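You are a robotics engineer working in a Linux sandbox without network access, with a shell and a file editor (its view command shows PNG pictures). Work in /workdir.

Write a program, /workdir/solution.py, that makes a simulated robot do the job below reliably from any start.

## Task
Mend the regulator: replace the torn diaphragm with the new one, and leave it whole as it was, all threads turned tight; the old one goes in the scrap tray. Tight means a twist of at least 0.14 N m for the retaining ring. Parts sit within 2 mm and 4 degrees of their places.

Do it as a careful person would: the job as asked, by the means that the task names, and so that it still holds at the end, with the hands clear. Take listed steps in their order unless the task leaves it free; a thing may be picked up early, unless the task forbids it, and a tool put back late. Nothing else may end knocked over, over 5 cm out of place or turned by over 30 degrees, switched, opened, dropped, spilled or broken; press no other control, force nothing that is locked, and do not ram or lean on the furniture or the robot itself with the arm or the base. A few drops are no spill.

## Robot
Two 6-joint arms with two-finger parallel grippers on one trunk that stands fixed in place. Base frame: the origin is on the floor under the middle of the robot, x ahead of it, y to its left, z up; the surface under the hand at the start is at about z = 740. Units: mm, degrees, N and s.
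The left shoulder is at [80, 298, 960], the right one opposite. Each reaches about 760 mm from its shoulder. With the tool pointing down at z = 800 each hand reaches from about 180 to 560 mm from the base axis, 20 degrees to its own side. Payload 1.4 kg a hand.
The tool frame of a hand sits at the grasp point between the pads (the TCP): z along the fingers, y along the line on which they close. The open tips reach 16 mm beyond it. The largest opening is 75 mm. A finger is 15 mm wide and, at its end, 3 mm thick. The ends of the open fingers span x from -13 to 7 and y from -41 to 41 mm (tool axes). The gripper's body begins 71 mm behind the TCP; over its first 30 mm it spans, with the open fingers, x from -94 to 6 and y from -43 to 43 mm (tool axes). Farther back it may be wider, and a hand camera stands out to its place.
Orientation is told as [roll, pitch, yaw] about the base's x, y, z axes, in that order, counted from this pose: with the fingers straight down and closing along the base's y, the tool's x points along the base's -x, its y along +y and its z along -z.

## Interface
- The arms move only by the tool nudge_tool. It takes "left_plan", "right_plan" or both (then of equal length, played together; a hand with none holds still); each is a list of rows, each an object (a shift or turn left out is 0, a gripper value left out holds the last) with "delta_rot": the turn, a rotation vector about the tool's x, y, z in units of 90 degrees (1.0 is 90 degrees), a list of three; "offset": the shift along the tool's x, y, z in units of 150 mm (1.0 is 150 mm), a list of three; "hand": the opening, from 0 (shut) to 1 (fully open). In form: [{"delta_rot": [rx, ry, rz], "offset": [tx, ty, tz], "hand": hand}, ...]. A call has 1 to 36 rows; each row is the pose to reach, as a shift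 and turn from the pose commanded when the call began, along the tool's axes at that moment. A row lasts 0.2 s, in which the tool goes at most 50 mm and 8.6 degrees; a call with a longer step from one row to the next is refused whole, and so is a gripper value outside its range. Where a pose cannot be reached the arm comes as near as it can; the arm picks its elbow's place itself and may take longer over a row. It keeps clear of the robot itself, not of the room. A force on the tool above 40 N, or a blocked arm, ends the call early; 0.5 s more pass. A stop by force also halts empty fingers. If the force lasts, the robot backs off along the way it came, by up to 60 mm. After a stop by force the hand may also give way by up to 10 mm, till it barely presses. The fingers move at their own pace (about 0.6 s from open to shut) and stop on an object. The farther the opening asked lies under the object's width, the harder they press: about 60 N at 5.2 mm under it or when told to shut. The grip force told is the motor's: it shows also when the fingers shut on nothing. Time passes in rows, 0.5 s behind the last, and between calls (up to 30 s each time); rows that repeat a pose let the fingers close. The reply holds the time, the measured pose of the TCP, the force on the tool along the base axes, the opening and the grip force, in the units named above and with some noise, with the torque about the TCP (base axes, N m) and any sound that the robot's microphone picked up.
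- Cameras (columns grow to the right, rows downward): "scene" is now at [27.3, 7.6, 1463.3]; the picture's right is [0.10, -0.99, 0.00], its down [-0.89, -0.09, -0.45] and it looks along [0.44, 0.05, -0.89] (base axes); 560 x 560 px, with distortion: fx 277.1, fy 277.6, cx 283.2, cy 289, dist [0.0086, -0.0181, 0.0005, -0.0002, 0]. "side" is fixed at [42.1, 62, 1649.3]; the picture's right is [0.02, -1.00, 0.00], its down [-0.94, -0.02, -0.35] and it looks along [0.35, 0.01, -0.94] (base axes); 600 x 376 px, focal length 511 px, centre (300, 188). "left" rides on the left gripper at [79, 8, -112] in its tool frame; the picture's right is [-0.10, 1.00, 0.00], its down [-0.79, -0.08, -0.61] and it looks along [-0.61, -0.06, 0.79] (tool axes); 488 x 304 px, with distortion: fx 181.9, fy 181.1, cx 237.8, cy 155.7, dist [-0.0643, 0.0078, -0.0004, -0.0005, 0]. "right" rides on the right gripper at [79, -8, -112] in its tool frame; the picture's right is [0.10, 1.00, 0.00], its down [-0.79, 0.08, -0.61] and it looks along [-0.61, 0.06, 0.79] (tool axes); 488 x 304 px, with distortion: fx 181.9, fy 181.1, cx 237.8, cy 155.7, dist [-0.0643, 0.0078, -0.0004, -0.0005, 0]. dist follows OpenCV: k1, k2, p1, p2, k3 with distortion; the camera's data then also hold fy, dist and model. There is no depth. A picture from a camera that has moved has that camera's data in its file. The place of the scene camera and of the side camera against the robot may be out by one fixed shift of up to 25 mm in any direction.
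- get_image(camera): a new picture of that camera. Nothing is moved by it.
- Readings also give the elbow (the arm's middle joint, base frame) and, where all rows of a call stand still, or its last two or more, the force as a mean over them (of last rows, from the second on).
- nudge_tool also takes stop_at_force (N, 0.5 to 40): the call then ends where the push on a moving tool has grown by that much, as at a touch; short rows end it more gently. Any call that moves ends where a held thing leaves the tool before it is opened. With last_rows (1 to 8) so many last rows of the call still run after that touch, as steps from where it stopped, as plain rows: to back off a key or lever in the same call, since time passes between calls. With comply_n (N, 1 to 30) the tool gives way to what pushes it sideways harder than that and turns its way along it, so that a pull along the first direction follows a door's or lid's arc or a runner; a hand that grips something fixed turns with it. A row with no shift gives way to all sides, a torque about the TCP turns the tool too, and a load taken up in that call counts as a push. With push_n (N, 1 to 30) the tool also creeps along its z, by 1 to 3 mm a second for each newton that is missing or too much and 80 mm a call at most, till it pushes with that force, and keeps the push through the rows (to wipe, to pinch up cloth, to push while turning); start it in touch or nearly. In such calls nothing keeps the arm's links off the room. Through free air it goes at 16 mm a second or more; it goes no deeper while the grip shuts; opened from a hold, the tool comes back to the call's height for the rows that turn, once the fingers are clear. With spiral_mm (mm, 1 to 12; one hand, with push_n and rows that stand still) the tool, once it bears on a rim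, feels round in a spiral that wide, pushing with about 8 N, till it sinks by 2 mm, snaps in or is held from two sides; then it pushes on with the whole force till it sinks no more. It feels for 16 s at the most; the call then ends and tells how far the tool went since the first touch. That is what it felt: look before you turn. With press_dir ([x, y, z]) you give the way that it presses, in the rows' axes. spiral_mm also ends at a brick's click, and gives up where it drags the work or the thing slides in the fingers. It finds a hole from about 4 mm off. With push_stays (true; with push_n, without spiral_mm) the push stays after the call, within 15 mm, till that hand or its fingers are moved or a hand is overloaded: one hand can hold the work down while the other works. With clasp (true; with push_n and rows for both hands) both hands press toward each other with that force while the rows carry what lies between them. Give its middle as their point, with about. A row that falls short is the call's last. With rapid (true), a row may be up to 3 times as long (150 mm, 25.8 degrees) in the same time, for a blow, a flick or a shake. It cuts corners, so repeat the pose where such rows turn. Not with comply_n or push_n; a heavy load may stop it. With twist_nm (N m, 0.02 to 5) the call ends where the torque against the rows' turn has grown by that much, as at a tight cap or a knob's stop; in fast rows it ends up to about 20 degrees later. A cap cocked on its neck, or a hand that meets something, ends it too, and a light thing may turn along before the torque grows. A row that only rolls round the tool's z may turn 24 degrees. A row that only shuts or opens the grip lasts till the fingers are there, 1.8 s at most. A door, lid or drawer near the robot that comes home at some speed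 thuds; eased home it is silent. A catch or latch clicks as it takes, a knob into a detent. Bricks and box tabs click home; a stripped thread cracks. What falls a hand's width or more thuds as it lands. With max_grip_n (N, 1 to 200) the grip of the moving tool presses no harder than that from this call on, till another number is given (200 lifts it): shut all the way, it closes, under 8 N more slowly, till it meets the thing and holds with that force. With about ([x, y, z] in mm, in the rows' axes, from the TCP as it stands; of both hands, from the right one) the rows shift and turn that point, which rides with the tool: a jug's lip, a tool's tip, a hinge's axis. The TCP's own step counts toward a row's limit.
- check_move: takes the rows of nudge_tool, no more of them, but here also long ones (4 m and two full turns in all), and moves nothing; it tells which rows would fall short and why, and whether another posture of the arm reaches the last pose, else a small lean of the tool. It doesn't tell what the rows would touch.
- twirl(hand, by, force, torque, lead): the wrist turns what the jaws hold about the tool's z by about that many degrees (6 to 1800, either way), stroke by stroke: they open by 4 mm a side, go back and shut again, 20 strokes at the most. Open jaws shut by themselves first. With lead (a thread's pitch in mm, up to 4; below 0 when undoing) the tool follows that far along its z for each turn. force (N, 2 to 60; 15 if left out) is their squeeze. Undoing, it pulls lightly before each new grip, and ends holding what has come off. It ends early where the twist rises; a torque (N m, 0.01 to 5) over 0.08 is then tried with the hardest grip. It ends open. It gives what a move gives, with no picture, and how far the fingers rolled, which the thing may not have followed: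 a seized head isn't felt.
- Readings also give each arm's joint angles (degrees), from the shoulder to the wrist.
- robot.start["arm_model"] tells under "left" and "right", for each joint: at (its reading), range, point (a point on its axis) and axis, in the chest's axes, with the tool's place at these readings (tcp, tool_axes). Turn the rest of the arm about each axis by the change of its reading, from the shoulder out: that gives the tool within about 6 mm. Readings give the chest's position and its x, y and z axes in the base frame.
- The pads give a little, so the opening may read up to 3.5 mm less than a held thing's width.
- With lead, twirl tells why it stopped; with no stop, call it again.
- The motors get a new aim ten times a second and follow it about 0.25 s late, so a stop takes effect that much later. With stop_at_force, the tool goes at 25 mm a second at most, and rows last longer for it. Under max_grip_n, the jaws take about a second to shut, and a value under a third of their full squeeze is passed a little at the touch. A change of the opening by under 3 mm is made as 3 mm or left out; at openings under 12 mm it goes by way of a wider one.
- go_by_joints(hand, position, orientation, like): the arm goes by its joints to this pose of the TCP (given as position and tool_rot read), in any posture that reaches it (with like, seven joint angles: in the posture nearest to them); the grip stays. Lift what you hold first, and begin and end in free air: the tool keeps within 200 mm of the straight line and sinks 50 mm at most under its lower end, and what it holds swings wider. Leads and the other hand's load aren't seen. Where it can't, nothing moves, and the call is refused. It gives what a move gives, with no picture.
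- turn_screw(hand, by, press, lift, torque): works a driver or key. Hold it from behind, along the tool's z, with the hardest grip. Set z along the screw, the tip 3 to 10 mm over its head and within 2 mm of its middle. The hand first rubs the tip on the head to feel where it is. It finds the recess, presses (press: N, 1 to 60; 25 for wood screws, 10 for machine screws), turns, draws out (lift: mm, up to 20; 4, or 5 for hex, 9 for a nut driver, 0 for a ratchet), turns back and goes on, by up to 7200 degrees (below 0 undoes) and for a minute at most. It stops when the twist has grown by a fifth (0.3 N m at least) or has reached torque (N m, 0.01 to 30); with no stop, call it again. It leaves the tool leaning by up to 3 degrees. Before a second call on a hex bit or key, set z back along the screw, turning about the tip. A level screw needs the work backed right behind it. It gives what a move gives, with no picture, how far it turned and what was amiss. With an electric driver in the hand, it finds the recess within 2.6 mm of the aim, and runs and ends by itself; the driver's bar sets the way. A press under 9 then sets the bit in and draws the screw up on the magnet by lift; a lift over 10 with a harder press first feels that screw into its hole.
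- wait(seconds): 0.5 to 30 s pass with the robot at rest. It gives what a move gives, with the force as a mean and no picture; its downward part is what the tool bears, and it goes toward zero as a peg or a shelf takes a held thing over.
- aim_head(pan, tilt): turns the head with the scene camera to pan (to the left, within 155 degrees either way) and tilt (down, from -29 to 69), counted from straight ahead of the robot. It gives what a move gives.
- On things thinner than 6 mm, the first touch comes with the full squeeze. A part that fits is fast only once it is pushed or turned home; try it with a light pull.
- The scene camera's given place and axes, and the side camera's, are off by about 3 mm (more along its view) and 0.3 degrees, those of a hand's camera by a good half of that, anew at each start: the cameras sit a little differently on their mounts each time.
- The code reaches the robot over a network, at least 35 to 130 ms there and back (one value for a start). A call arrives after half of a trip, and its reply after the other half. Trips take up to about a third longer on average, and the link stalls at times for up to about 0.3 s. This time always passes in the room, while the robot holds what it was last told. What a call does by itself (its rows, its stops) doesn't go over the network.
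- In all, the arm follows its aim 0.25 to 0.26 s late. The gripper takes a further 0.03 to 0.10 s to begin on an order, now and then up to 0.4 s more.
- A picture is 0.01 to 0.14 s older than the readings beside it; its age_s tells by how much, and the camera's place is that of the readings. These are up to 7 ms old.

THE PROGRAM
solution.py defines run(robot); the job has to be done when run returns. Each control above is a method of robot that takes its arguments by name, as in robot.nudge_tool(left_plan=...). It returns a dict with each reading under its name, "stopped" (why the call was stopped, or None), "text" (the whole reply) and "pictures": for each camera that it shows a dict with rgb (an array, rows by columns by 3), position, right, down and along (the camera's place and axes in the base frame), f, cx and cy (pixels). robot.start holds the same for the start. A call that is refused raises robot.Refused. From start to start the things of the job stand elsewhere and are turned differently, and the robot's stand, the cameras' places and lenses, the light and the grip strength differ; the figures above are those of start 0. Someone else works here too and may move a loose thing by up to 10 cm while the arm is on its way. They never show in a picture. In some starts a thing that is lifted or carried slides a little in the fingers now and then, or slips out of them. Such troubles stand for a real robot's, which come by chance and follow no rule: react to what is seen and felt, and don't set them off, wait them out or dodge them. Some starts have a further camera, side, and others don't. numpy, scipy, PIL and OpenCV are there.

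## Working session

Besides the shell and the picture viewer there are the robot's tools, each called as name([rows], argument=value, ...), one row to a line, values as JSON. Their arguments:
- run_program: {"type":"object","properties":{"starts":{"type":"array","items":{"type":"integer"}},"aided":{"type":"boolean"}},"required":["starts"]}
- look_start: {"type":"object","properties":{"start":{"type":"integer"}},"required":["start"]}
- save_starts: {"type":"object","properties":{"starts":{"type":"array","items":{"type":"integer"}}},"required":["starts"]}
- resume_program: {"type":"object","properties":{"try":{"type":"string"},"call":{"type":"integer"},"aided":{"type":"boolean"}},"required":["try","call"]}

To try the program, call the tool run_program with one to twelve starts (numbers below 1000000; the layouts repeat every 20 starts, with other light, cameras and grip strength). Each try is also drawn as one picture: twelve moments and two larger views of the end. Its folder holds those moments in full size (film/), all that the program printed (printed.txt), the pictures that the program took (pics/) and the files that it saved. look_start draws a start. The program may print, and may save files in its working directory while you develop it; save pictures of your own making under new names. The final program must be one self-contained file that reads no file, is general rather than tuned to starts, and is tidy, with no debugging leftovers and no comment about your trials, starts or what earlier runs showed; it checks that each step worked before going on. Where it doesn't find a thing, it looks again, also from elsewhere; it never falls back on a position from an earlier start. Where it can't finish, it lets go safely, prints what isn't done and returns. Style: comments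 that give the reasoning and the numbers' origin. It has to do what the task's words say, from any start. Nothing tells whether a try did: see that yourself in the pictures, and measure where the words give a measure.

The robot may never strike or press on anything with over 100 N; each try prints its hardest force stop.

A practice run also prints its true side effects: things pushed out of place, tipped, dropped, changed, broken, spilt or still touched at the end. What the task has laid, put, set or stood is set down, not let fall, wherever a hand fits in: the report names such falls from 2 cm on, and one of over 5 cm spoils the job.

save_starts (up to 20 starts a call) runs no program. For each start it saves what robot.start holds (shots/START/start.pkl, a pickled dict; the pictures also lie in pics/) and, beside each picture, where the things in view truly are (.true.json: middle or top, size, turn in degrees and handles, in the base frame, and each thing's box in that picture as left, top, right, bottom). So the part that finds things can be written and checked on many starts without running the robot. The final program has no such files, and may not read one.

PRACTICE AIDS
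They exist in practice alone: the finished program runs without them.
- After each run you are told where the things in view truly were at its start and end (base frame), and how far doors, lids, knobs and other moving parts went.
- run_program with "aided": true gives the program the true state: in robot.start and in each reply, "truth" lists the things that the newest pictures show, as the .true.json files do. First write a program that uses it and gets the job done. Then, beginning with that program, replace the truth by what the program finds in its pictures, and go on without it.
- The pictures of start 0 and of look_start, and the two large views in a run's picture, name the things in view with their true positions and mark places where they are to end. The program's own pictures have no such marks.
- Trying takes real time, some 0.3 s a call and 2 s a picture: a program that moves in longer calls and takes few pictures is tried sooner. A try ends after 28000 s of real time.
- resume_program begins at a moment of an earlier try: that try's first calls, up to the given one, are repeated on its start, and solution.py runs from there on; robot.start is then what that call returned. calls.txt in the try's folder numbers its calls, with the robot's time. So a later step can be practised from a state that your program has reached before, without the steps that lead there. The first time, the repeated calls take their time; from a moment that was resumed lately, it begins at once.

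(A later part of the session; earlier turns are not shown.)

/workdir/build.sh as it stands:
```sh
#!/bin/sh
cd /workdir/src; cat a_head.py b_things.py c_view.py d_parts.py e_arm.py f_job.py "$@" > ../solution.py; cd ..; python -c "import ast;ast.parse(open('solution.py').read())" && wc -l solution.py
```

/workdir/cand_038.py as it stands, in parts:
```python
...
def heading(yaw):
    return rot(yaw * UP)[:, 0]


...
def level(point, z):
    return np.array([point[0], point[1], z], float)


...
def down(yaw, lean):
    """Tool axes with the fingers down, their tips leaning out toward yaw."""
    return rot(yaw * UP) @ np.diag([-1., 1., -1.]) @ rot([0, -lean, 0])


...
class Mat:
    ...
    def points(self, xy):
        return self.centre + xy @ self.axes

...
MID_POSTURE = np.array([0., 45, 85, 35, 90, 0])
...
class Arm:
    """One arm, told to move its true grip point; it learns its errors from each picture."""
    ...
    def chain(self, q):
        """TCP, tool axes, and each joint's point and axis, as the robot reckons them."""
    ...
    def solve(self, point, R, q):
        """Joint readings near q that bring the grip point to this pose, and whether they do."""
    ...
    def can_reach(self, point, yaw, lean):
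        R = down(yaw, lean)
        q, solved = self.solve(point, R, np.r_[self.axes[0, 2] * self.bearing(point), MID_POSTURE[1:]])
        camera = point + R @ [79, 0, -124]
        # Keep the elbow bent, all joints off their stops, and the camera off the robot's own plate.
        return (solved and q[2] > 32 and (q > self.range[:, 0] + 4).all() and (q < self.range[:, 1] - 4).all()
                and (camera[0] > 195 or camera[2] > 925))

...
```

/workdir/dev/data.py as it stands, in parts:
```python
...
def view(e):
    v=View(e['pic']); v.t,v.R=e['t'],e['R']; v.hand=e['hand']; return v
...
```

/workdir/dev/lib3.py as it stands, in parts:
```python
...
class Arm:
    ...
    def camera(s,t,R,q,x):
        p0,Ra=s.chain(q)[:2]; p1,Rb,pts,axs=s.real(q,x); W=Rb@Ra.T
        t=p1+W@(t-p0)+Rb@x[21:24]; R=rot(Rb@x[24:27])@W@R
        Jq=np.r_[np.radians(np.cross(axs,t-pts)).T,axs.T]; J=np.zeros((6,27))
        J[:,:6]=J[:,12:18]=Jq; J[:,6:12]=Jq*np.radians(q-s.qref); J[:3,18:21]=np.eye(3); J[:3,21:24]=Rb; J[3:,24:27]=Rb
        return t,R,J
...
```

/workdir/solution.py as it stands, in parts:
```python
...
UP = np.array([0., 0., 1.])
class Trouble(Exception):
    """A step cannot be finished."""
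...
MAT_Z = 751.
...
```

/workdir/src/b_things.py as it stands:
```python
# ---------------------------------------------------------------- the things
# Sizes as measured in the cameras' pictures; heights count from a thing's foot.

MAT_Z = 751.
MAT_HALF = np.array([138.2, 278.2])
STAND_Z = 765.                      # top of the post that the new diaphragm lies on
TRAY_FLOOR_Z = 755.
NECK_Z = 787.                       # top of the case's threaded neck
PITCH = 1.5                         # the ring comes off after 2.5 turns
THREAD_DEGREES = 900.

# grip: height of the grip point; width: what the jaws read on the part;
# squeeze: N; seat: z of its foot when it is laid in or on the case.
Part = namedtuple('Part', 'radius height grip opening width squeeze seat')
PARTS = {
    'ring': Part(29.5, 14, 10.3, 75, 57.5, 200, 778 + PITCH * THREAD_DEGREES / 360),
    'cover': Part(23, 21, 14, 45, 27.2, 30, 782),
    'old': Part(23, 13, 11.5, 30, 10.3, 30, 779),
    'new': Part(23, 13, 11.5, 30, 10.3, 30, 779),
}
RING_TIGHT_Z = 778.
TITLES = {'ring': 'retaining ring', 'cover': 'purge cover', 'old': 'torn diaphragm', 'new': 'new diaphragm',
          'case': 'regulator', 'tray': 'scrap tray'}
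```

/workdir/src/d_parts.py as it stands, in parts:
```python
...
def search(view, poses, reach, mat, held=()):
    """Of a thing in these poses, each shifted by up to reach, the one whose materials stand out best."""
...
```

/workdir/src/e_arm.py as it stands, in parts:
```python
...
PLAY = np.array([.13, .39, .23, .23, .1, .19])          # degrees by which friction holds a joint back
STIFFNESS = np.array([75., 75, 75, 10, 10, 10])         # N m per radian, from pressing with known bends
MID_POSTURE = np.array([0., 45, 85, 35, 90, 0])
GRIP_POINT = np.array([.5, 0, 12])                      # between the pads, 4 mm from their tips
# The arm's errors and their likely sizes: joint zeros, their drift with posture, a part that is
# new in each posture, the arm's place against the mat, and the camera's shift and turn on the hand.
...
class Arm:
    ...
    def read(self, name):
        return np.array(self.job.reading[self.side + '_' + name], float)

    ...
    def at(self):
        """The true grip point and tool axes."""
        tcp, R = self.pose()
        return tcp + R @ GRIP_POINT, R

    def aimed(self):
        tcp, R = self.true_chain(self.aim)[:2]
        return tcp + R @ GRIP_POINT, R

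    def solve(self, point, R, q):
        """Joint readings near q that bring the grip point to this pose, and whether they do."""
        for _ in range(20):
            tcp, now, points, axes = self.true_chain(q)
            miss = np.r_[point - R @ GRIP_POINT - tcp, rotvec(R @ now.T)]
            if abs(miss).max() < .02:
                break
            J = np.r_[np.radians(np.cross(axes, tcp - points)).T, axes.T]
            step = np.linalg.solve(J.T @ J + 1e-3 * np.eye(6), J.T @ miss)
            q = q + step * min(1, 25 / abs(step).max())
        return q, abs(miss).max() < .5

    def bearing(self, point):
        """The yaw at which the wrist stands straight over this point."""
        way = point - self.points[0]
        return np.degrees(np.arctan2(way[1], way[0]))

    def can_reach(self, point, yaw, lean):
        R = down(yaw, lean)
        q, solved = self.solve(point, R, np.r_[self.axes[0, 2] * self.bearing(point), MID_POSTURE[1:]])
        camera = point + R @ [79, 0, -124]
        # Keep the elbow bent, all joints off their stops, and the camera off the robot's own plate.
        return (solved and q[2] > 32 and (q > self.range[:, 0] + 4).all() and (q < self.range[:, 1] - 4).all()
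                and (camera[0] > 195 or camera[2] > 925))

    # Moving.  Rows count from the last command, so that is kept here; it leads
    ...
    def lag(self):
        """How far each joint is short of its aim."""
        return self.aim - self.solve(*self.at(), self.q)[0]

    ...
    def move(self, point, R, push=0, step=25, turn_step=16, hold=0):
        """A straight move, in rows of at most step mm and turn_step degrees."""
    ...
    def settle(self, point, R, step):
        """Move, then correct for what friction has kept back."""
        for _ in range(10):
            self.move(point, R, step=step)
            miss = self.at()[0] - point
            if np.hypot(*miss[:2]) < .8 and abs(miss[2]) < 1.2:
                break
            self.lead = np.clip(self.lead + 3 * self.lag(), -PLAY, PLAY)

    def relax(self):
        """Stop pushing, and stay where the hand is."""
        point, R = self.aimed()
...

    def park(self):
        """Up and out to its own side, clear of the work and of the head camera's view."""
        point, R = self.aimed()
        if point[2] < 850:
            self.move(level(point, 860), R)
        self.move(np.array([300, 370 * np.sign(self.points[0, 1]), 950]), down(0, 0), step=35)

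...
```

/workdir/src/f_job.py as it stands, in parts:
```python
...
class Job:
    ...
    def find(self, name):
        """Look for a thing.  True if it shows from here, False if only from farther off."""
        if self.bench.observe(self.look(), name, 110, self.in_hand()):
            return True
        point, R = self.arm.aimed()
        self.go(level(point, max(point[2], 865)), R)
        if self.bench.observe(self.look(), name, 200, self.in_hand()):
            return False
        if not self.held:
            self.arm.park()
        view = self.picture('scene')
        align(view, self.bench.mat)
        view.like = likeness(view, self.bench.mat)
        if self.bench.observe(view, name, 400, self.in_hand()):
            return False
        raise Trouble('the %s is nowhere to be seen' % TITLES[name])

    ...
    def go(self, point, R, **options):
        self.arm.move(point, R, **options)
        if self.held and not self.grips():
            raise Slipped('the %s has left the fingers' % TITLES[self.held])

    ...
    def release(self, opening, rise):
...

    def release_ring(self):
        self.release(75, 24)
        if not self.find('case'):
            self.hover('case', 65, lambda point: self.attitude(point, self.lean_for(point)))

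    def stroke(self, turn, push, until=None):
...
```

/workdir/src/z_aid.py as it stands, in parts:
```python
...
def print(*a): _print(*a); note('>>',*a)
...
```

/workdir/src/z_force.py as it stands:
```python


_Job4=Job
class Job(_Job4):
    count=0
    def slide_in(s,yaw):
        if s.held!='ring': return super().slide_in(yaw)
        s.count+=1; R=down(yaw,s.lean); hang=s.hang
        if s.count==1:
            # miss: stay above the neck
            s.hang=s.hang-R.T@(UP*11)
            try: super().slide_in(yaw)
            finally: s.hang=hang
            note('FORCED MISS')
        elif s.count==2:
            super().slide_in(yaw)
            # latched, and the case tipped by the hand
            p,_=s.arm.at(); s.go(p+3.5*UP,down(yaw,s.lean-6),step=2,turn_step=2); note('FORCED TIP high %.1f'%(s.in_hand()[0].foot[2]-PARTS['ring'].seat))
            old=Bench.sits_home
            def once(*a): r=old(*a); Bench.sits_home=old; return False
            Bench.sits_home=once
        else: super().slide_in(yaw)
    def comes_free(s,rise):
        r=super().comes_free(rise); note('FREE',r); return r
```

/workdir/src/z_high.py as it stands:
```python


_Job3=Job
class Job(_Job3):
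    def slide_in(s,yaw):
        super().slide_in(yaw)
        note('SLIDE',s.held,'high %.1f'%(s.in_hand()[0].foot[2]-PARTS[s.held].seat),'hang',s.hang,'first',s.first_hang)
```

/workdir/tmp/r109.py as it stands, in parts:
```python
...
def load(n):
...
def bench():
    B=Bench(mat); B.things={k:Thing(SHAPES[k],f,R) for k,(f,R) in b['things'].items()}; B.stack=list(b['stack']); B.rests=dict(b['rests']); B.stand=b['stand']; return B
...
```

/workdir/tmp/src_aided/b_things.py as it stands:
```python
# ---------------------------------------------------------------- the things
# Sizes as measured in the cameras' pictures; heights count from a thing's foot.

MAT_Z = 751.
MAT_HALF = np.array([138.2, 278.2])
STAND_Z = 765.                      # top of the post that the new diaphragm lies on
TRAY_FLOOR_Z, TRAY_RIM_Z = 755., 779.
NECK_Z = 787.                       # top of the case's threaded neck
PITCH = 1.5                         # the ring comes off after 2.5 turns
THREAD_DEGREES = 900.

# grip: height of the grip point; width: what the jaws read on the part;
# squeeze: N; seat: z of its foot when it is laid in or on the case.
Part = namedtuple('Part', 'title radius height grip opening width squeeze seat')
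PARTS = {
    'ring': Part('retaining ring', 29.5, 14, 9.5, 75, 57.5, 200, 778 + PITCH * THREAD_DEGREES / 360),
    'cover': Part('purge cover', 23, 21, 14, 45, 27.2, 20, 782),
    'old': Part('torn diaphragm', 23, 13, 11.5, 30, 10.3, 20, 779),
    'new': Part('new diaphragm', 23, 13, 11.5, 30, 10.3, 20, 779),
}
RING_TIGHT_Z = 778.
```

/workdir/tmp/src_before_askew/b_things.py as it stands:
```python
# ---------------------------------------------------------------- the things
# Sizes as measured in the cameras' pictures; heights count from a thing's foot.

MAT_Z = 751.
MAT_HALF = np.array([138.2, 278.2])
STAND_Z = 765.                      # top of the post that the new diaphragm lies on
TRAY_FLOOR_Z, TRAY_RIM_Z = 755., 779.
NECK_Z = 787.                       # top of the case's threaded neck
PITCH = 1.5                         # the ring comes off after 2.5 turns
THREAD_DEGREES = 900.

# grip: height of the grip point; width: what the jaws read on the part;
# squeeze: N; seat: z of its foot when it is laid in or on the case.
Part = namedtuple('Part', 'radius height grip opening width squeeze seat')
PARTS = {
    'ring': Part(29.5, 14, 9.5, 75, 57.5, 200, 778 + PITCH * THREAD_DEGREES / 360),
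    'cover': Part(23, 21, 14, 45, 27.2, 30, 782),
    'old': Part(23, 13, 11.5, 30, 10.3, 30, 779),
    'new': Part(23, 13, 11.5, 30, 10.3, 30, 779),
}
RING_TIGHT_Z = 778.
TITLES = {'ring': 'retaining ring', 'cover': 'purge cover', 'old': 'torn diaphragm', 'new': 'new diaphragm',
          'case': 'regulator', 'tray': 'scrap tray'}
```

View /workdir/tmp/s111.png

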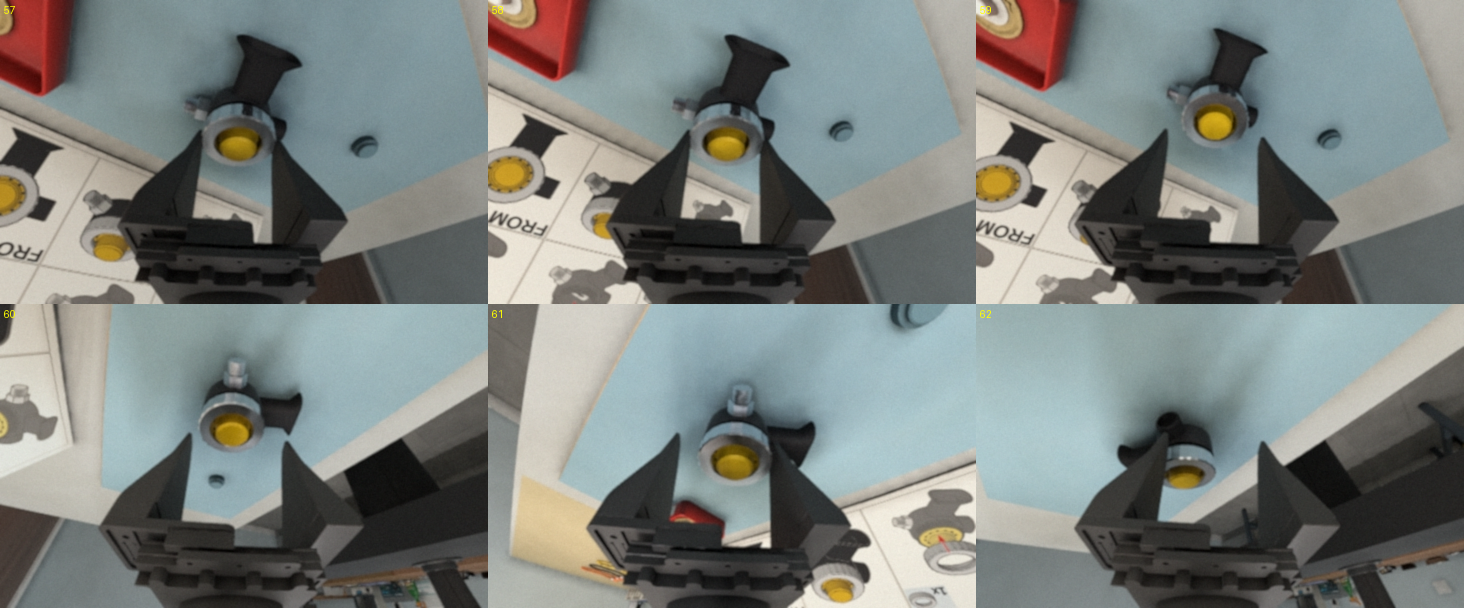

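```bash
cd /workdir; cat > tmp/elbow.py <<'E'
import pickle,sys,glob; sys.path.insert(0,'.')
from cand_038 import *
np.set_printoptions(precision=2,suppress=True,linewidth=200)
L=pickle.load(open('runs/040_start111/log.pkl','rb'))
class J: reading=L[0]['start']
a=Arm(J,'right')
for e in range(0,40,3):
    q=np.array([32,70,e,70,90,0.]); t,R,p,ax=a.chain(q); Jm=np.r_[np.radians(np.cross(ax,t-p)).T,ax.T]
    print(e,'det %.1f'%np.linalg.det(Jm),'wrist dist %.1f'%np.linalg.norm(np.cross(p[3]-p[1],ax[1])))
for f in sorted(glob.glob('runs/037_start*/log.pkl')):
    L=pickle.load(open(f,'rb'))
    print(f,min(e['reading'][e['cam']+'_joint angles'][3] for e in L[1:] if e['cam'] in('left','right')))
E
python tmp/elbow.py
```

```text
0 det 44.2 wrist dist 512.5
3 det 35.0 wrist dist 513.9
6 det 25.5 wrist dist 515.0
9 det 15.7 wrist dist 515.8
12 det 5.8 wrist dist 516.1
15 det -4.1 wrist dist 516.2
18 det -14.1 wrist dist 515.8
21 det -24.0 wrist dist 515.2
24 det -33.8 wrist dist 514.1
27 det -43.4 wrist dist 512.8
30 det -52.7 wrist dist 511.0
33 det -61.7 wrist dist 508.9
36 det -70.4 wrist dist 506.5
39 det -78.6 wrist dist 503.7
runs/037_start100/log.pkl 64.6
runs/037_start101/log.pkl 63.9
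runs/037_start102/log.pkl 69.5
runs/037_start103/log.pkl 57.2
runs/037_start104/log.pkl 52.0
runs/037_start105/log.pkl 36.1
runs/037_start94/log.pkl 38.0
runs/037_start95/log.pkl 89.0
runs/037_start96/log.pkl 87.7
runs/037_start97/log.pkl 75.1
runs/037_start98/log.pkl 48.5
runs/037_start99/log.pkl 73.2
```

```bash
cd /workdir; cat > tmp/elbow2.py <<'E'
import pickle,sys,glob; sys.path.insert(0,'.')
from cand_038 import *
np.set_printoptions(precision=1,suppress=True,linewidth=200)
L=pickle.load(open('runs/040_start111/log.pkl','rb'))
class J: reading=L[0]['start']
a=Arm(J,'right')
for lean in (13,20,26,32):
  for turn in (0,45,88):
    r=400
    while a.can_reach(level(a.points[0]+heading(30)*(r+1),835),30+turn,lean) and a.can_reach(level(a.points[0]+heading(30)*(r+1),765),30+turn,lean): r+=1
    out=[]
    for z in (760,795,835,850,865,890):
        q,ok=a.solve(level(a.points[0]+heading(30)*r,z),down(30+turn,lean),np.r_[a.axes[0,2]*30,MID_POSTURE[1:]]); out.append('%d:%.0f%s'%(z,q[2],'' if ok else 'X'))
    print(lean,turn,r,out)
E
python tmp/elbow2.py
```

```text
13 0 526 ['760:46', '795:42', '835:32', '850:25', '865:17X', '890:30X']
13 45 522 ['760:46', '795:42', '835:32', '850:25', '865:17X', '890:7X']
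13 88 512 ['760:47', '795:42', '835:33', '850:26', '865:13', '890:13X']
20 0 558 ['760:46', '795:42', '835:32', '850:25', '865:16', '890:10X']
20 45 544 ['760:46', '795:42', '835:32', '850:26', '865:15', '890:14X']
20 88 512 ['760:47', '795:42', '835:33', '850:26', '865:15', '890:10X']
26 0 585 ['760:46', '795:42', '835:33', '850:27', '865:14', '890:18X']
26 45 563 ['760:46', '795:42', '835:33', '850:26', '865:14', '890:14X']
26 88 511 ['760:46', '795:42', '835:33', '850:26', '865:14', '890:10X']
32 0 613 ['760:44', '795:40', '835:32', '850:26', '865:14', '890:15X']
32 45 582 ['760:45', '795:41', '835:33', '850:27', '865:14', '890:26X']
32 88 509 ['760:46', '795:42', '835:33', '850:27', '865:14', '890:20X']
```

```bash
cd /workdir; python - <<'E'
import glob,re,numpy as np
ed=[];gr=[]
for f in glob.glob('runs/03[0-7]_start*/notes.txt'):
    for l in open(f):
        m=re.search(r'edges (\d+)',l)
        if m: ed.append((int(m[1]),f,l[:60]))
        m=re.search(r'grasp (\w+).*aim \[([^\]]*)\]',l)
        if m:
            v=np.array(m[2].split(),float); gr.append((round(np.linalg.norm(v),1),m[1],m[2],f))
print(len(ed),np.percentile([e[0] for e in ed],[0,.1,1,5,50]))
for e in sorted(ed)[:12]: print(e)
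print(len(gr),np.percentile([e[0] for e in gr],[50,95,99,99.9]))
for e in sorted(gr)[-12:]: print(e)
E
```

```text
2886 [ 34.  56.  67.  80. 140.]
(34, 'runs/037_start98/notes.txt', '   #29 see old OK 0.78 [ 530.2 -274.7  755. ] tray err [-0.2')
(49, 'runs/035_start82/notes.txt', '   #39 see old OK 0.81 [ 372.9 -126.5  755. ] tray err [-0.1')
(56, 'runs/030_start32/notes.txt', '   #16 see case OK 0.82 [330.3  16.8 751. ] 2 err [0.5 0.7 0')
(56, 'runs/032_start69/notes.txt', '   #67 see case OK 0.84 [476.9  74.6 751. ] 6 err [-0.1  0.7')
(56, 'runs/037_start103/notes.txt', '   #50 see ring OK 0.68 [462.5 127.2 751. ] mat err [ 0.6 -1')
(57, 'runs/036_start90/notes.txt', '   #47 see cover OK 0.90 [ 374.4 -147.4  751. ] mat err [-0.')
(58, 'runs/030_start32/notes.txt', '   #12 see case OK 0.83 [331.3  15.  751. ] 3 err [0.4 1.6 0')
(58, 'runs/030_start32/notes.txt', '   #14 see case OK 0.82 [330.5  16.5 751. ] 2 err [0.7 1.8 0')
(58, 'runs/030_start32/notes.txt', '   #58 see case OK 0.83 [328.8  19.  751. ] 7 err [0.2 2.1 0')
(58, 'runs/030_start32/notes.txt', '   #60 see case OK 0.85 [328.5  18.8 751. ] 7 err [-0.   1.9')
(59, 'runs/032_start69/notes.txt', '   #7 see case OK 0.91 [484.1  79.6 751. ] -0 err [-0.2  2.4')
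(61, 'runs/030_start32/notes.txt', '   #10 see case OK 0.83 [332.   13.8 751. ] -1 err [0.1 1.6 ')
937 [1.    2.3   3.2   4.192]
(np.float64(3.1), 'ring', '-0.3  0.3 -3.1', 'runs/034_start74/notes.txt')
(np.float64(3.2), 'cover', '-0.4  0.4 -3.1', 'runs/037_start103/notes.txt')
(np.float64(3.2), 'new', '-2.1 -0.9 -2.3', 'runs/035_start81/notes.txt')
(np.float64(3.3), 'ring', ' 0.4  1.  -3.1', 'runs/032_start71/notes.txt')
(np.float64(3.4), 'ring', '-0.7  0.2 -3.3', 'runs/031_start65/notes.txt')
(np.float64(3.4), 'ring', '2.3 0.6 2.4', 'runs/037_start104/notes.txt')
(np.float64(3.6), 'cover', '-1.   0.4 -3.4', 'runs/032_start76/notes.txt')
(np.float64(3.6), 'ring', '-0.5  0.3 -3.6', 'runs/035_start84/notes.txt')
(np.float64(3.8), 'cover', '1.3 1.7 3.1', 'runs/037_start104/notes.txt')
(np.float64(3.8), 'ring', '-0.4 -0.9 -3.7', 'runs/032_start70/notes.txt')
(np.float64(4.0), 'ring', '-0.6  0.5 -3.9', 'runs/037_start105/notes.txt')
(np.float64(7.0), 'new', ' 6.5 -1.9  1.6', 'runs/035_start80/notes.txt')
```

```bash
cd /workdir; python - <<'E'
def sub(p,a,b):
    s=open(p).read(); assert s.count(a)==1,(p,a,s.count(a)); open(p,'w').write(s.replace(a,b))
e='src/e_arm.py'; f='src/f_job.py'
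sub(e,"MID_POSTURE = np.array([0., 45, 85, 35, 90, 0])\n","MID_POSTURE = np.array([0., 45, 85, 35, 90, 0])\nSTRAIGHT = 14.                                          # the elbow's reading at full stretch, by the arm's model\n")
sub(e,"        return q, abs(miss).max() < .5\n","        return q, abs(miss).max() < .5 and q[2] > STRAIGHT + 3\n")
sub(e,"        return (solved and q[2] > 32 and (q > self.range[:, 0] + 4).all() and (q < self.range[:, 1] - 4).all()\n                and (camera[0] > 195 or camera[2] > 925))\n",
      "        return (solved and q[2] > STRAIGHT + 18 and (q > self.range[:, 0] + 4).all()\n                and (q < self.range[:, 1] - 4).all() and (camera[0] > 195 or camera[2] > 925))\n")
sub(e,"""            if np.hypot(*miss[:2]) < .8 and abs(miss[2]) < 1.2:
                break
            self.lead = np.clip(self.lead + 3 * self.lag(), -PLAY, PLAY)
""","""            if np.hypot(*miss[:2]) < .8 and abs(miss[2]) < 1.2:
                return
            self.lead = np.clip(self.lead + 3 * self.lag(), -PLAY, PLAY)
        if np.linalg.norm(miss) > 6:
            raise Trouble('something keeps the %s hand from its place' % self.side)
""")
sub(e,'''    def park(self):
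        """Up and out to its own side, clear of the work and of the head camera's view."""
        point, R = self.aimed()
        if point[2] < 850:
            self.move(level(point, 860), R)
''','''    def raised(self, z):
        """The hand's pose at this height or above, drawn in so that rising does not stretch the arm."""
        point, R = self.aimed()
        return point + max(0, z - point[2]) * (UP - heading(self.bearing(point)) / 4), R

    def park(self):
        """Up and out to its own side, clear of the work and of the head camera's view."""
        if self.aimed()[0][2] < 850:
            self.move(*self.raised(860))
''')
sub(f,"""        point, R = self.arm.aimed()
        self.go(level(point, max(point[2], 865)), R)
""","""        self.go(*self.arm.raised(865))
""")
sub(f,"""    def release_ring(self):
        self.release(75, 24)
""","""    def release_ring(self):
        things = self.bench.things
        things['case'] = things['case']._replace(foot=level(self.arm.at()[0], MAT_Z))   # it went with the hand
        self.release(75, 24)
""")
E
./build.sh; awk 'length>120' solution.py; sed -i 's/s.lean-6/s.lean+6/' src/z_force.py; python - <<'E'
p='/workdir/src/z_force.py'
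s=open(p).read()
s=s.replace("p+3.5*UP","p+4.5*UP")
open(p,'w').write(s)
E
./build.sh z_aid.py z_high.py z_force.py
```

```text
1308 solution.py
1423 solution.py
```

run_program(starts=[111,107,108,114], aided=true)

```text
start 111: the program ran to its end; ended at 515 s after 434 calls; force stops 0; side effects: none; picture: runs/041_start111/film.png
truly, at the start (base frame, mm): new diaphragm middle [425.0, 105.0, 771.0], turned 90.0 degrees; purge cover middle [480.0, -30.0, 792.0], turned -90.0 degrees; retaining ring middle [480.0, -30.0, 785.0], turned -90.0 degrees; scrap top [510.0, -225.0, 755.0], turned -90.0 degrees; scrap tray middle [510.0, -225.0, 765.0], turned -90.0 degrees; regulator case middle [463.0, -32.0, 769.0], turned -90.0 degrees; regulator job board middle [455.0, -30.0, 752.0], turned -90.0 degrees; blue hose middle [602.0, -455.0, 744.0]; regulator leaflet middle [733.0, -59.0, 873.0], turned -89.0 degrees
truly, at the end (base frame, mm): new diaphragm middle [481.0, -30.0, 785.0], turned 56.0 degrees; purge cover middle [481.0, -30.0, 792.0], turned -103.0 degrees; retaining ring middle [481.0, -30.0, 785.0], turned -96.0 degrees; torn diaphragm middle [514.0, -227.0, 761.0], turned -103.0 degrees; scrap top [510.0, -225.0, 755.0], turned -90.0 degrees; scrap tray middle [510.0, -225.0, 765.0], turned -90.0 degrees; blue hose middle [602.0, -455.0, 744.0]; red hose middle [602.0, -573.0, 744.0]; regulator case middle [464.0, -33.0, 769.0], turned -90.0 degrees; regulator job board middle [455.0, -30.0, 752.0], turned -90.0 degrees
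The regulator is mended and tight, and the torn diaphragm lies in the scrap tray.

start 107: the program ran to its end; ended at 436 s after 366 calls; force stops 0; side effects: none; picture: runs/041_start107/film.png
truly, at the start (base frame, mm): new diaphragm middle [275.0, 105.0, 771.0], turned 90.0 degrees; purge cover middle [330.0, -30.0, 792.0], turned -90.0 degrees; retaining ring middle [330.0, -30.0, 785.0], turned -90.0 degrees; scrap top [360.0, -225.0, 755.0], turned -90.0 degrees; scrap tray middle [360.0, -225.0, 765.0], turned -90.0 degrees; regulator case middle [313.0, -32.0, 769.0], turned -90.0 degrees; regulator job board middle [305.0, -30.0, 752.0], turned -90.0 degrees; regulator leaflet middle [621.0, -66.0, 873.0], turned -84.0 degrees; blue hose middle [452.0, -455.0, 744.0]; blue hose plug middle [557.0, -423.0, 747.0], turned -90.0 degrees; blue hose plug middle [557.0, -487.0, 747.0], turned -90.0 degrees; red hose middle [452.0, -573.0, 744.0]
truly, at the end (base frame, mm): new diaphragm middle [331.0, -32.0, 785.0], turned 61.0 degrees; purge cover middle [331.0, -32.0, 792.0], turned -92.0 degrees; retaining ring middle [331.0, -32.0, 785.0], turned -80.0 degrees; torn diaphragm middle [364.0, -228.0, 761.0], turned -110.0 degrees; scrap top [360.0, -225.0, 755.0], turned -90.0 degrees; scrap tray middle [360.0, -225.0, 765.0], turned -90.0 degrees; blue hose middle [452.0, -455.0, 744.0]; red hose middle [452.0, -573.0, 744.0]; blue hose plug middle [557.0, -423.0, 747.0], turned -90.0 degrees; blue hose plug middle [557.0, -487.0, 747.0], turned -90.0 degrees; red hose plug middle [557.0, -541.0, 747.0], turned -90.0 degrees; regulator case middle [314.0, -34.0, 769.0], turned -93.0 degrees; regulator job board middle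 [305.0, -30.0, 752.0], turned -90.0 degrees; red hose plug middle [557.0, -605.0, 747.0], turned -90.0 degrees; green hose plug middle [557.0, -659.0, 747.0], turned -90.0 degrees
The regulator is mended and tight, and the torn diaphragm lies in the scrap tray.

start 108: the program ran to its end; ended at 475 s after 394 calls; force stops 0; side effects: none; picture: runs/041_start108/film.png
truly, at the start (base frame, mm): new diaphragm middle [325.0, 255.0, 771.0], turned 90.0 degrees; purge cover middle [380.0, 120.0, 792.0], turned -90.0 degrees; retaining ring middle [380.0, 120.0, 785.0], turned -90.0 degrees; scrap top [410.0, -75.0, 755.0], turned -90.0 degrees; regulator case middle [363.0, 118.0, 769.0], turned -90.0 degrees; scrap tray middle [410.0, -75.0, 765.0], turned -90.0 degrees; regulator job board middle [355.0, 120.0, 752.0], turned -90.0 degrees; regulator leaflet middle [623.0, 91.0, 873.0], turned -92.0 degrees; blue hose middle [502.0, -305.0, 744.0]
truly, at the end (base frame, mm): new diaphragm middle [380.0, 119.0, 785.0], turned 63.0 degrees; purge cover middle [379.0, 119.0, 792.0], turned -89.0 degrees; retaining ring middle [379.0, 119.0, 785.0], turned -104.0 degrees; torn diaphragm middle [412.0, -73.0, 761.0], turned -102.0 degrees; scrap top [410.0, -75.0, 755.0], turned -90.0 degrees; red hose middle [502.0, -423.0, 744.0]; blue hose middle [502.0, -305.0, 744.0]; regulator case middle [362.0, 118.0, 769.0], turned -93.0 degrees; regulator job board middle [355.0, 120.0, 752.0], turned -90.0 degrees; red hose plug middle [608.0, -391.0, 747.0], turned -90.0 degrees; blue hose plug middle [608.0, -337.0, 747.0], turned -90.0 degrees; scrap tray middle [410.0, -75.0, 765.0], turned -90.0 degrees; red hose plug middle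 [608.0, -455.0, 747.0], turned -90.0 degrees; blue hose plug middle [608.0, -273.0, 747.0], turned -90.0 degrees; green hose plug middle [608.0, -509.0, 747.0], turned -90.0 degrees
Trouble: stopped in row 2 (left hand): the held thing left the tool; the commanded pose is now the measured one.
The regulator is mended and tight, and the torn diaphragm lies in the scrap tray.

start 114: the program ran to its end; ended at 536 s after 456 calls; force stops 0; side effects: none; picture: runs/041_start114/film.png
truly, at the start (base frame, mm): new diaphragm middle [425.0, 155.0, 771.0], turned 90.0 degrees; purge cover middle [480.0, 20.0, 792.0], turned -90.0 degrees; retaining ring middle [480.0, 20.0, 785.0], turned -90.0 degrees; scrap top [510.0, -175.0, 755.0], turned -90.0 degrees; regulator case middle [463.0, 18.0, 769.0], turned -90.0 degrees; regulator job board middle [455.0, 20.0, 752.0], turned -90.0 degrees; scrap tray middle [510.0, -175.0, 765.0], turned -90.0 degrees; regulator leaflet middle [733.0, -26.0, 873.0], turned -91.0 degrees
truly, at the end (base frame, mm): new diaphragm middle [480.0, 16.0, 785.0], turned 62.0 degrees; purge cover middle [480.0, 17.0, 792.0], turned -97.0 degrees; retaining ring middle [480.0, 16.0, 785.0], turned -106.0 degrees; torn diaphragm middle [512.0, -177.0, 761.0], turned -102.0 degrees; scrap top [510.0, -175.0, 755.0], turned -90.0 degrees; scrap tray middle [510.0, -175.0, 765.0], turned -90.0 degrees; blue hose middle [602.0, -405.0, 744.0]; red hose middle [602.0, -523.0, 744.0]; regulator case middle [463.0, 15.0, 769.0], turned -92.0 degrees; regulator job board middle [455.0, 20.0, 752.0], turned -90.0 degrees
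Trouble: the retaining ring does not go in.
The regulator is mended and tight, and the torn diaphragm lies in the scrap tray.
```

```bash
cd /workdir; for s in 111 107 108 114; do echo == $s; sed -n '/FORCED MISS/,/STROKE/p' runs/041_start$s/notes.txt | grep -v "push 1 \|push 10\|push 27" | cut -c1-170 | head -$([ $s = 114 ] && echo 60 || echo 24); done; grep -B12 -A22 "left the tool" runs/041_start108/notes.txt | cut -c1-170 | head -50
```

```text
== 111
FORCED MISS
   #54 see case OK 0.85 [482.7 -21.2 751. ] 24 err [ 0.9 -0.3  0. ] tilt 0 yawerr 2 edges 142
  SITS ring False off 10.0 tilt 3.0 true (array([ 3.1,  2.5, 39. ]), 0)
   #55 see case OK 0.84 [481.7 -22.  751. ] 23 err [-0.1 -1.   0. ] tilt 0 yawerr 1 edges 142
FREE True
   #56 held ring [ 2.  -0.5  8.8] slid 0.6 tilt 0.0 share 0.63 False err [-0.6 -1.8  2.1] tilt 0
   #56 see case OK 0.86 [481.2 -21.7 751. ] 23 err [-0.6 -0.8  0. ] tilt 0 yawerr 1 edges 148
   #57 held ring [ 2.9 -1.   9.4] slid 1.2 tilt 1.5 share 0.72 False err [ 0.  -1.9  0.6] tilt 0
   #57 see case OK 0.88 [482.4 -21.7 751. ] 24 err [ 0.7 -0.8  0. ] tilt 0 yawerr 1 edges 146
  push 3       t346 right [483.7 -21.6 792.1] aim [-0.4 -2.2  0.6] yaw 33 F [0.4 0.7 2.7] Tz -0.01 w 57.3 56.9
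SLIDE ring high 0.6 hang [ 2.9 -1.   9.4] first [ 2.2 -0.   9. ]
FORCED TIP high 3.6
   #58 see case OK 0.82 [483.7 -20.7 751. ] 24 err [ 1.1 -0.1  1. ] tilt 3 yawerr 0 edges 144
  SITS ring True off 1.1 tilt 2.4 true (array([-1.7,  0.3, 33. ]), 3)
   #59 see case OK 0.85 [498.7  -5.  751. ] 26 err [ 20.1  18.7 -29. ] tilt 2 yawerr 2 edges 136
  push 2       t354 right [479.5 -23.9 792.2] aim [-1.5 -2.  -2.4] yaw 33 F [ 0.1 -0.6  0.8] Tz -0.01 w 57.3 56.3
FREE False
   #60 see case OK 0.88 [481.2 -24.5 751. ] 23 err [ 0.6 -0.8  0. ] tilt 0 yawerr -0 edges 150
   #61 see case OK 0.80 [480.7 -24.7 751. ] 26 err [ 0.1 -1.1  0. ] tilt 0 yawerr 2 edges 162
  grasp ring   t366 right [480.9 -24.1 790. ] aim [ 0.2  0.6 -2. ] yaw 117 F [-0.9 -1.  -0.3] Tz 0.01 w 57.5 56.8
   #62 see case OK 0.90 [480.5 -21.9 751. ] 21 err [-0.2  1.   0. ] tilt 0 yawerr -1 edges 145
  STROKE -168 drag 0.03 undone 737 true rel 8.0
== 107
FORCED MISS
   #46 see case OK 0.87 [340.5 -38.6 751. ] 10 err [3.4 1.9 0. ] tilt 0 yawerr 4 edges 147
  SITS ring False off 3.3 tilt 2.4 true (array([ 1.4,  1.9, 37. ]), 0)
   #47 see case OK 0.84 [336.7 -40.8 751. ] 8 err [-0.3 -0.3  0. ] tilt 0 yawerr 2 edges 155
FREE True
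   #48 held ring [ 1.  -0.8 10.2] slid 0.8 tilt 1.5 share 0.76 False err [0.8 0.  0.4] tilt 0
   #48 see case OK 0.84 [336.7 -40.8 751. ] 8 err [-0.3 -0.3  0. ] tilt 0 yawerr 1 edges 156
   #49 held ring [ 1.   0.  10.2] slid 0.0 tilt 0.0 share 0.78 False err [ 0.5 -1.4  0.5] tilt 0
   #49 see case OK 0.88 [337.2 -40.8 751. ] 8 err [ 0.2 -0.3  0. ] tilt 0 yawerr 2 edges 160
  push 3       t288 right [337.3 -40.7 791.9] aim [-0.3 -0.3  0. ] yaw 43 F [-0.6  0.5  5.2] Tz -0.04 w 57.9 56.3
SLIDE ring high 0.0 hang [ 1.   0.  10.2] first [ 1.   0.  10.2]
FORCED TIP high 3.8
   #50 see case OK 0.80 [338.2 -39.8 751. ] 9 err [1.2 1.7 2. ] tilt 3 yawerr 2 edges 150
  SITS ring True off 0.4 tilt 4.8 true (array([-0.6, -0.1, 33. ]), 3)
   #51 see case OK 0.83 [355.7 -17.8 751. ] 8 err [ 20.7  25.7 -32. ] tilt 2 yawerr 1 edges 154
  push 2       t296 right [334.8 -43.3 791.7] aim [-0.7 -0.8 -3. ] yaw 43 F [-0.5  0.4  0.4] Tz -0.01 w 58.0 56.1
FREE False
   #52 see case OK 0.88 [336.5 -42.3 751. ] 9 err [ 0.4 -0.8  0. ] tilt 0 yawerr 2 edges 161
   #53 see case OK 0.79 [336.  -43.3 751. ] 10 err [-0.1 -1.8  0. ] tilt 0 yawerr 3 edges 90
  grasp ring   t307 right [336.9 -43.  792.5] aim [0.9 0.3 0.4] yaw 127 F [-0.3 -0.4  0.1] Tz -0.03 w 57.6 56.2
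   #54 see case OK 0.93 [335.3 -43.  751. ] 6 err [0.3 0.5 0. ] tilt 0 yawerr -0 edges 121
  STROKE -168 drag 0.02 undone 736 true rel 26.0
== 108
FORCED MISS
   #54 see case OK 0.87 [396.5 128.3 751. ] 7 err [ 1.5 -0.7  0. ] tilt 0 yawerr -3 edges 91
  SITS ring False off 6.3 tilt 3.0 true (array([ 0.6, -2.9, 36. ]), 1)
   #55 see case OK 0.90 [395.  129.1 751. ] 8 err [-0.   0.1  0. ] tilt 0 yawerr -1 edges 104
FREE True
   #56 held ring [ 1.7 -0.5  9.6] slid 0.7 tilt 0.0 share 0.67 False err [0.6 0.7 1.6] tilt 1
   #56 see case OK 0.91 [395.  129.6 751. ] 8 err [-0.   0.6  0. ] tilt 0 yawerr -1 edges 107
   #57 held ring [ 3.2 -0.5 10.5] slid 1.3 tilt 1.5 share 0.77 False err [0.6 0.8 0.5] tilt 1
   #57 see case OK 0.93 [395.3 128.6 751. ] 8 err [ 0.2 -0.4  0. ] tilt 0 yawerr -2 edges 107
  push 3       t305 left [397.2 129.3 792.3] aim [-0.8  1.5 -0.4] yaw -27 F [-1.1  0.4  6.3] Tz 0.03 w 57.7 58.4
SLIDE ring high -0.4 hang [ 3.2 -0.5 10.5] first [ 2.1 -0.   9.9]
FORCED TIP high 2.6
   #58 see case OK 0.88 [395.5 128.1 751. ] 9 err [ 0.5 -0.9  2. ] tilt 3 yawerr -1 edges 90
  SITS ring True off 1.8 tilt 4.4 true (array([-0.4,  1.1, 33. ]), 3)
   #59 see case OK 0.91 [418.5 115.1 751. ] 11 err [ 26.5 -14.9 -32. ] tilt 3 yawerr 1 edges 94
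  push 2       t313 left [393.  130.1 791.6] aim [-1.5 -0.1 -3.2] yaw -27 F [-0.7  1.4  2.5] Tz -0.02 w 57.7 58.2
FREE False
   #60 see case OK 0.93 [394.5 129.1 751. ] 9 err [-0.5  0.1  0. ] tilt 0 yawerr -1 edges 101
   #61 see case OK 0.88 [395.8 127.1 751. ] 11 err [ 0.7 -1.9  0. ] tilt 0 yawerr 1 edges 159
  grasp ring   t324 left [395.3 126.8 791.3] aim [-0.5 -0.2 -0.7] yaw 57 F [-0.7  0.8  0.6] Tz 0.02 w 57.1 57.9
   #62 see case OK 0.85 [396.3 130.8 751. ] 6 err [1.1 2.4 0. ] tilt 0 yawerr -2 edges 148
  STROKE -168 drag 0.03 undone 737 true rel 3.0
== 114
FORCED MISS
   #53 see case OK 0.88 [492.4  27.3 751. ] 12 err [0.9 1.1 0. ] tilt 0 yawerr -2 edges 108
  SITS ring False off 19.3 tilt 7.1 true (array([ 5. , -5.1, 42. ]), 0)
   #54 see case OK 0.88 [492.2  28.3 751. ] 14 err [0.6 2.1 0. ] tilt 0 yawerr -1 edges 129
FREE True
   #55 held ring [ 5.1  0.5 11.3] slid 2.5 tilt 3.0 share 0.67 False err [-2.   3.5  4.3] tilt 1
   #55 see case OK 0.90 [491.9  28.5 751. ] 14 err [0.4 2.3 0. ] tilt 0 yawerr -0 edges 132
   #56 held ring [ 4.9  0.5 11.2] slid 2.3 tilt 3.0 share 0.74 False err [-1.9  3.2  4.1] tilt 0
   #56 see case OK 0.91 [492.2  28.  751. ] 14 err [0.6 1.8 0. ] tilt 0 yawerr -0 edges 127
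  push 3       t337 left [493.8  26.5 801.5] aim [-1.7  1.2  7.8] yaw -32 F [-0.3 -0.5  5.4] Tz 0.00 w 56.8 56.5
SLIDE ring high 7.8 hang [ 4.9  0.5 11.2] first [ 2.9 -0.  10.1]
FORCED TIP high 12.1
   #57 see case OK 0.80 [492.7  28.  751. ] 12 err [0.1 1.8 0. ] tilt 0 yawerr -2 edges 97
  SITS ring False off 10.8 tilt 8.4 true (array([-0. , -0.1, 35. ]), 5)
   #58 see case OK 0.89 [492.2  28.  751. ] 13 err [-0.4  1.8  0. ] tilt 0 yawerr -1 edges 126
FREE True
   #59 held ring [ 5.1  2.  11.3] slid 3.2 tilt 3.0 share 0.62 False err [-2.   3.1  4.2] tilt 0
   #59 see case OK 0.88 [491.9  27.8 751. ] 13 err [-0.6  1.6  0. ] tilt 0 yawerr -1 edges 129
   #60 held ring [ 5.1  0.5 11.3] slid 2.5 tilt 4.5 share 0.73 False err [-1.9  2.3  4.5] tilt 1
   #60 see case OK 0.89 [491.9  26.8 751. ] 13 err [-0.6  0.6  0. ] tilt 0 yawerr -1 edges 130
  push 3       t356 left [494.1  26.1 801.6] aim [-1.3  2.1  7.6] yaw -32 F [-0.2  0.3  4.7] Tz 0.00 w 56.8 56.6
SLIDE ring high 7.7 hang [ 5.1  0.5 11.3] first [ 2.9 -0.  10.1]
   #61 see case OK 0.84 [493.9  26.5 751. ] 11 err [1.4 0.3 0. ] tilt 0 yawerr -3 edges 106
  SITS ring False off 5.7 tilt 0.0 true (array([ 1. , -1.1, 35. ]), 1)
   #62 see case OK 0.89 [492.4  28.  751. ] 14 err [-0.1  1.8  0. ] tilt 0 yawerr -1 edges 144
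FREE True
>> Trouble: the retaining ring does not go in.
   #63 held ring [ 5.8  0.  11.7] slid 3.2 tilt 3.0 share 0.76 False err [-3.2  1.7  4.1] tilt 2
   bare 0.97 [387.3  91.7 751. ]
  push 3       t365 left [387.2  90.9 764.8] aim [-2.5  0.8  1.2] yaw -32 F [-2.   2.1  7.1] Tz 0.04 w 56.8 56.9
   #64 see ring OK 0.75 [388.3  91.1 751. ] mat err [-0.2  1.1  0. ] tilt 0 edges 169
   #65 see ring OK 0.74 [388.   91.3 751. ] mat err [-0.4  1.4  0. ] tilt 0 edges 161
   #66 see ring OK 0.80 [388.   91.3 751. ] mat err [-0.4  1.4  0. ] tilt 0 edges 148
  grasp ring   t374 left [388.9  90.7 761.4] aim [ 0.8 -0.7  0.1] yaw -33 F [-0.4 -0.1  0.3] Tz 0.02 w 57.1 58.7
FREE True
   #67 held ring [2.8 0.7 9.5] slid 1.1 tilt 0.7 share 0.64 False err [0.4 2.3 1.1] tilt 0
   #67 see case OK 0.88 [492.2  28.  751. ] 14 err [-0.4  1.8  0. ] tilt 0 yawerr -0 edges 126
   #68 held ring [ 3.6  0.2 10. ] slid 0.4 tilt 1.5 share 0.74 False err [0.2 2.6 1.5] tilt 0
   #68 see case OK 0.88 [492.4  28.  751. ] 13 err [-0.1  1.8  0. ] tilt 0 yawerr -1 edges 131
  push 3       t391 left [494.9  27.5 793.3] aim [-0.2  1.4  0.9] yaw -32 F [ 0.3 -0.1  3.6] Tz 0.02 w 57.1 59.1
SLIDE ring high 0.9 hang [ 3.6  0.2 10. ] first [3.4 0.  9.9]
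   #69 see ring OK 0.82 [495.3  26.1 778. ] askew err [ 1.7 -0.1 -4. ] tilt 0 edges 144
   #70 see case OK 0.88 [493.4  27.5 751. ] 13 err [-0.1  1.3  0. ] tilt 0 yawerr -1 edges 144
  SITS ring True off 0.3 tilt 2.1 true (array([-0. , -0.1, 31. ]), 0)
   #71 see case OK 0.87 [492.9  27.  751. ] 14 err [-0.6  0.8  0. ] tilt 0 yawerr -0 edges 160
  grasp ring   t405 left [493.9  26.8 792.3] aim [ 0.9 -0.3  0.3] yaw 52 F [ 0.5 -0.5  1.8] Tz -0.01 w 57.6 58.7
   #72 see case OK 0.85 [493.7  28.  751. ] 11 err [-0.1  1.4  0. ] tilt 0 yawerr -1 edges 155
  STROKE -168 drag 0.02 undone 735 true rel 1.0
   #29 see tray OK 0.65 [434.2 -67.9 751. ] None err [3.8 4.1 0. ] tilt 0 edges 74
   #30 held old [ 1.  -0.2  9.8] slid 2.3 tilt 1.5 share 0.61 False err [2.5 0.7 1.8] tilt 1
   #30 see tray OK 0.70 [430.2 -66.4 751. ] None err [-0.2  5.6  0. ] tilt 0 edges 61
   #31 held old [1.  0.8 9.8] slid 2.4 tilt 3.7 share 0.59 False err [ 1.8 -0.   2.1] tilt 1
   #31 see tray OK 0.67 [433.2 -68.4 751. ] None err [2.8 3.6 0. ] tilt 0 edges 75
  push 3       t179 left [432.1 -68.2 765.4] aim [ 0.3 -0.1  0.6] yaw -45 F [-0.7  0.2  3.9] Tz -0.04 w 9.6 34.2
   #32 see old OK 0.83 [432.7 -69.7 755. ] tray err [1.3 0.2 0. ] tilt 0 edges 72
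STEP 183.1 put the new diaphragm in
   #33 see new OK 0.89 [345.4 257.9 765. ] stand err [-0.4 -0.3  0. ] tilt 0 edges 114
   #34 see new OK 0.87 [345.7 257.4 765. ] stand err [-0.2 -0.8  0. ] tilt 0 edges 109
  grasp new    t195 left [345.9 257.3 776.9] aim [ 0.3 -0.   0.4] yaw -8 F [ 2.1 -0.6  0.1] Tz -0.02 w 9.9 33.2
FREE True
   !! 197.4 stopped in row 2 (left hand): the held thing left the tool; the commanded pose is now the measured one
>> Trouble: stopped in row 2 (left hand): the held thing left the tool; the commanded pose is now the measured one.
   #35 see new OK 0.88 [346.6 256.2 765. ] stand err [-0.2 -1.   0. ] tilt 0 edges 123
   #36 see new OK 0.88 [346.6 256.2 765. ] stand err [-0.2 -1.   0. ] tilt 0 edges 117
   #37 see new OK 0.86 [346.6 256.4 765. ] stand err [-0.2 -0.7  0. ] tilt 0 edges 111
  grasp new    t208 left [347.4 255.5 775.9] aim [ 0.8 -0.9 -0.6] yaw -9 F [ 1.   0.3 -0.7] Tz 0.02 w 9.9 32.2
FREE True
   #38 held new [ 2.6 -2.5  9.9] slid 2.7 tilt 6.0 share 0.69 False err [-0.1 -0.4  0.9] tilt 0
   #38 see case OK 0.86 [394.8 127.1 751. ] 4 err [-0.6  0.5  0. ] tilt 0 yawerr -0 edges 90
   #39 held new [ 2.3 -1.   9.8] slid 1.6 tilt 2.2 share 0.74 False err [-0.2  0.5  0.8] tilt 0
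   #39 see case OK 0.90 [394.8 127.1 751. ] 4 err [-0.6  0.5  0. ] tilt 0 yawerr -1 edges 80
  push 1       t219 left [396.8 125.3 795.2] aim [-0.8 -1.4 -1.7] yaw -27 F [ 1.  -1.3 -0.1] Tz -0.05 w 9.9 32.2
  push 1       t221 left [393.2 127.3 796.8] aim [ 3.1 -3.3 -0.1] yaw -27 F [ 0.5 -0.8 -0.2] Tz 0.00 w 9.9 32.3
  push 1       t222 left [394.  127.9 792.2] aim [ 1.4 -1.4 -1.8] yaw -27 F [-0.6  0.3 -0.9] Tz -0.01 w 9.9 31.5
  push 3       t224 left [394.  128.1 789.4] aim [ 0.4 -0.7  0.4] yaw -27 F [-1.5  0.7  6.2] Tz -0.04 w 9.9 31.8
SLIDE new high 0.4 hang [ 2.3 -1.   9.8] first [ 3.4  0.  10.4]
   #40 see new OK 0.77 [388.4 131.9 791. ] askew err [-6.3  3.9 12. ] tilt 0 edges 105
   #41 see case OK 0.88 [394.5 127.8 751. ] 6 err [-0.7  0.4  0. ] tilt 0 yawerr -1 edges 106
  SITS new True off 0.5 tilt 8.1 true (array([-0.6,  0.7, 28. ]), 0)
STEP 228.4 put the purge cover back
   #42 see cover OK 0.87 [276.6  55.4 751. ] mat err [-0.9  0.2  0. ] tilt 0 edges 98
   #43 see cover OK 0.86 [276.9  54.9 751. ] mat err [-0.7 -0.3  0. ] tilt 0 edges 121
   #44 see cover OK 0.87 [277.1  54.6 751. ] mat err [-0.4 -0.6  0. ] tilt 0 edges 109
   #45 see cover OK 0.88 [276.9  54.9 751. ] mat err [-0.7 -0.3  0. ] tilt 0 edges 107
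```

```bash
cd /workdir; ./build.sh; python -c "import solution"; md5sum solution.py; cp solution.py cand_042.py
```

```text
1308 solution.py
31c3d7de9e08ba9d5a1e13f3a845c544  solution.py
```

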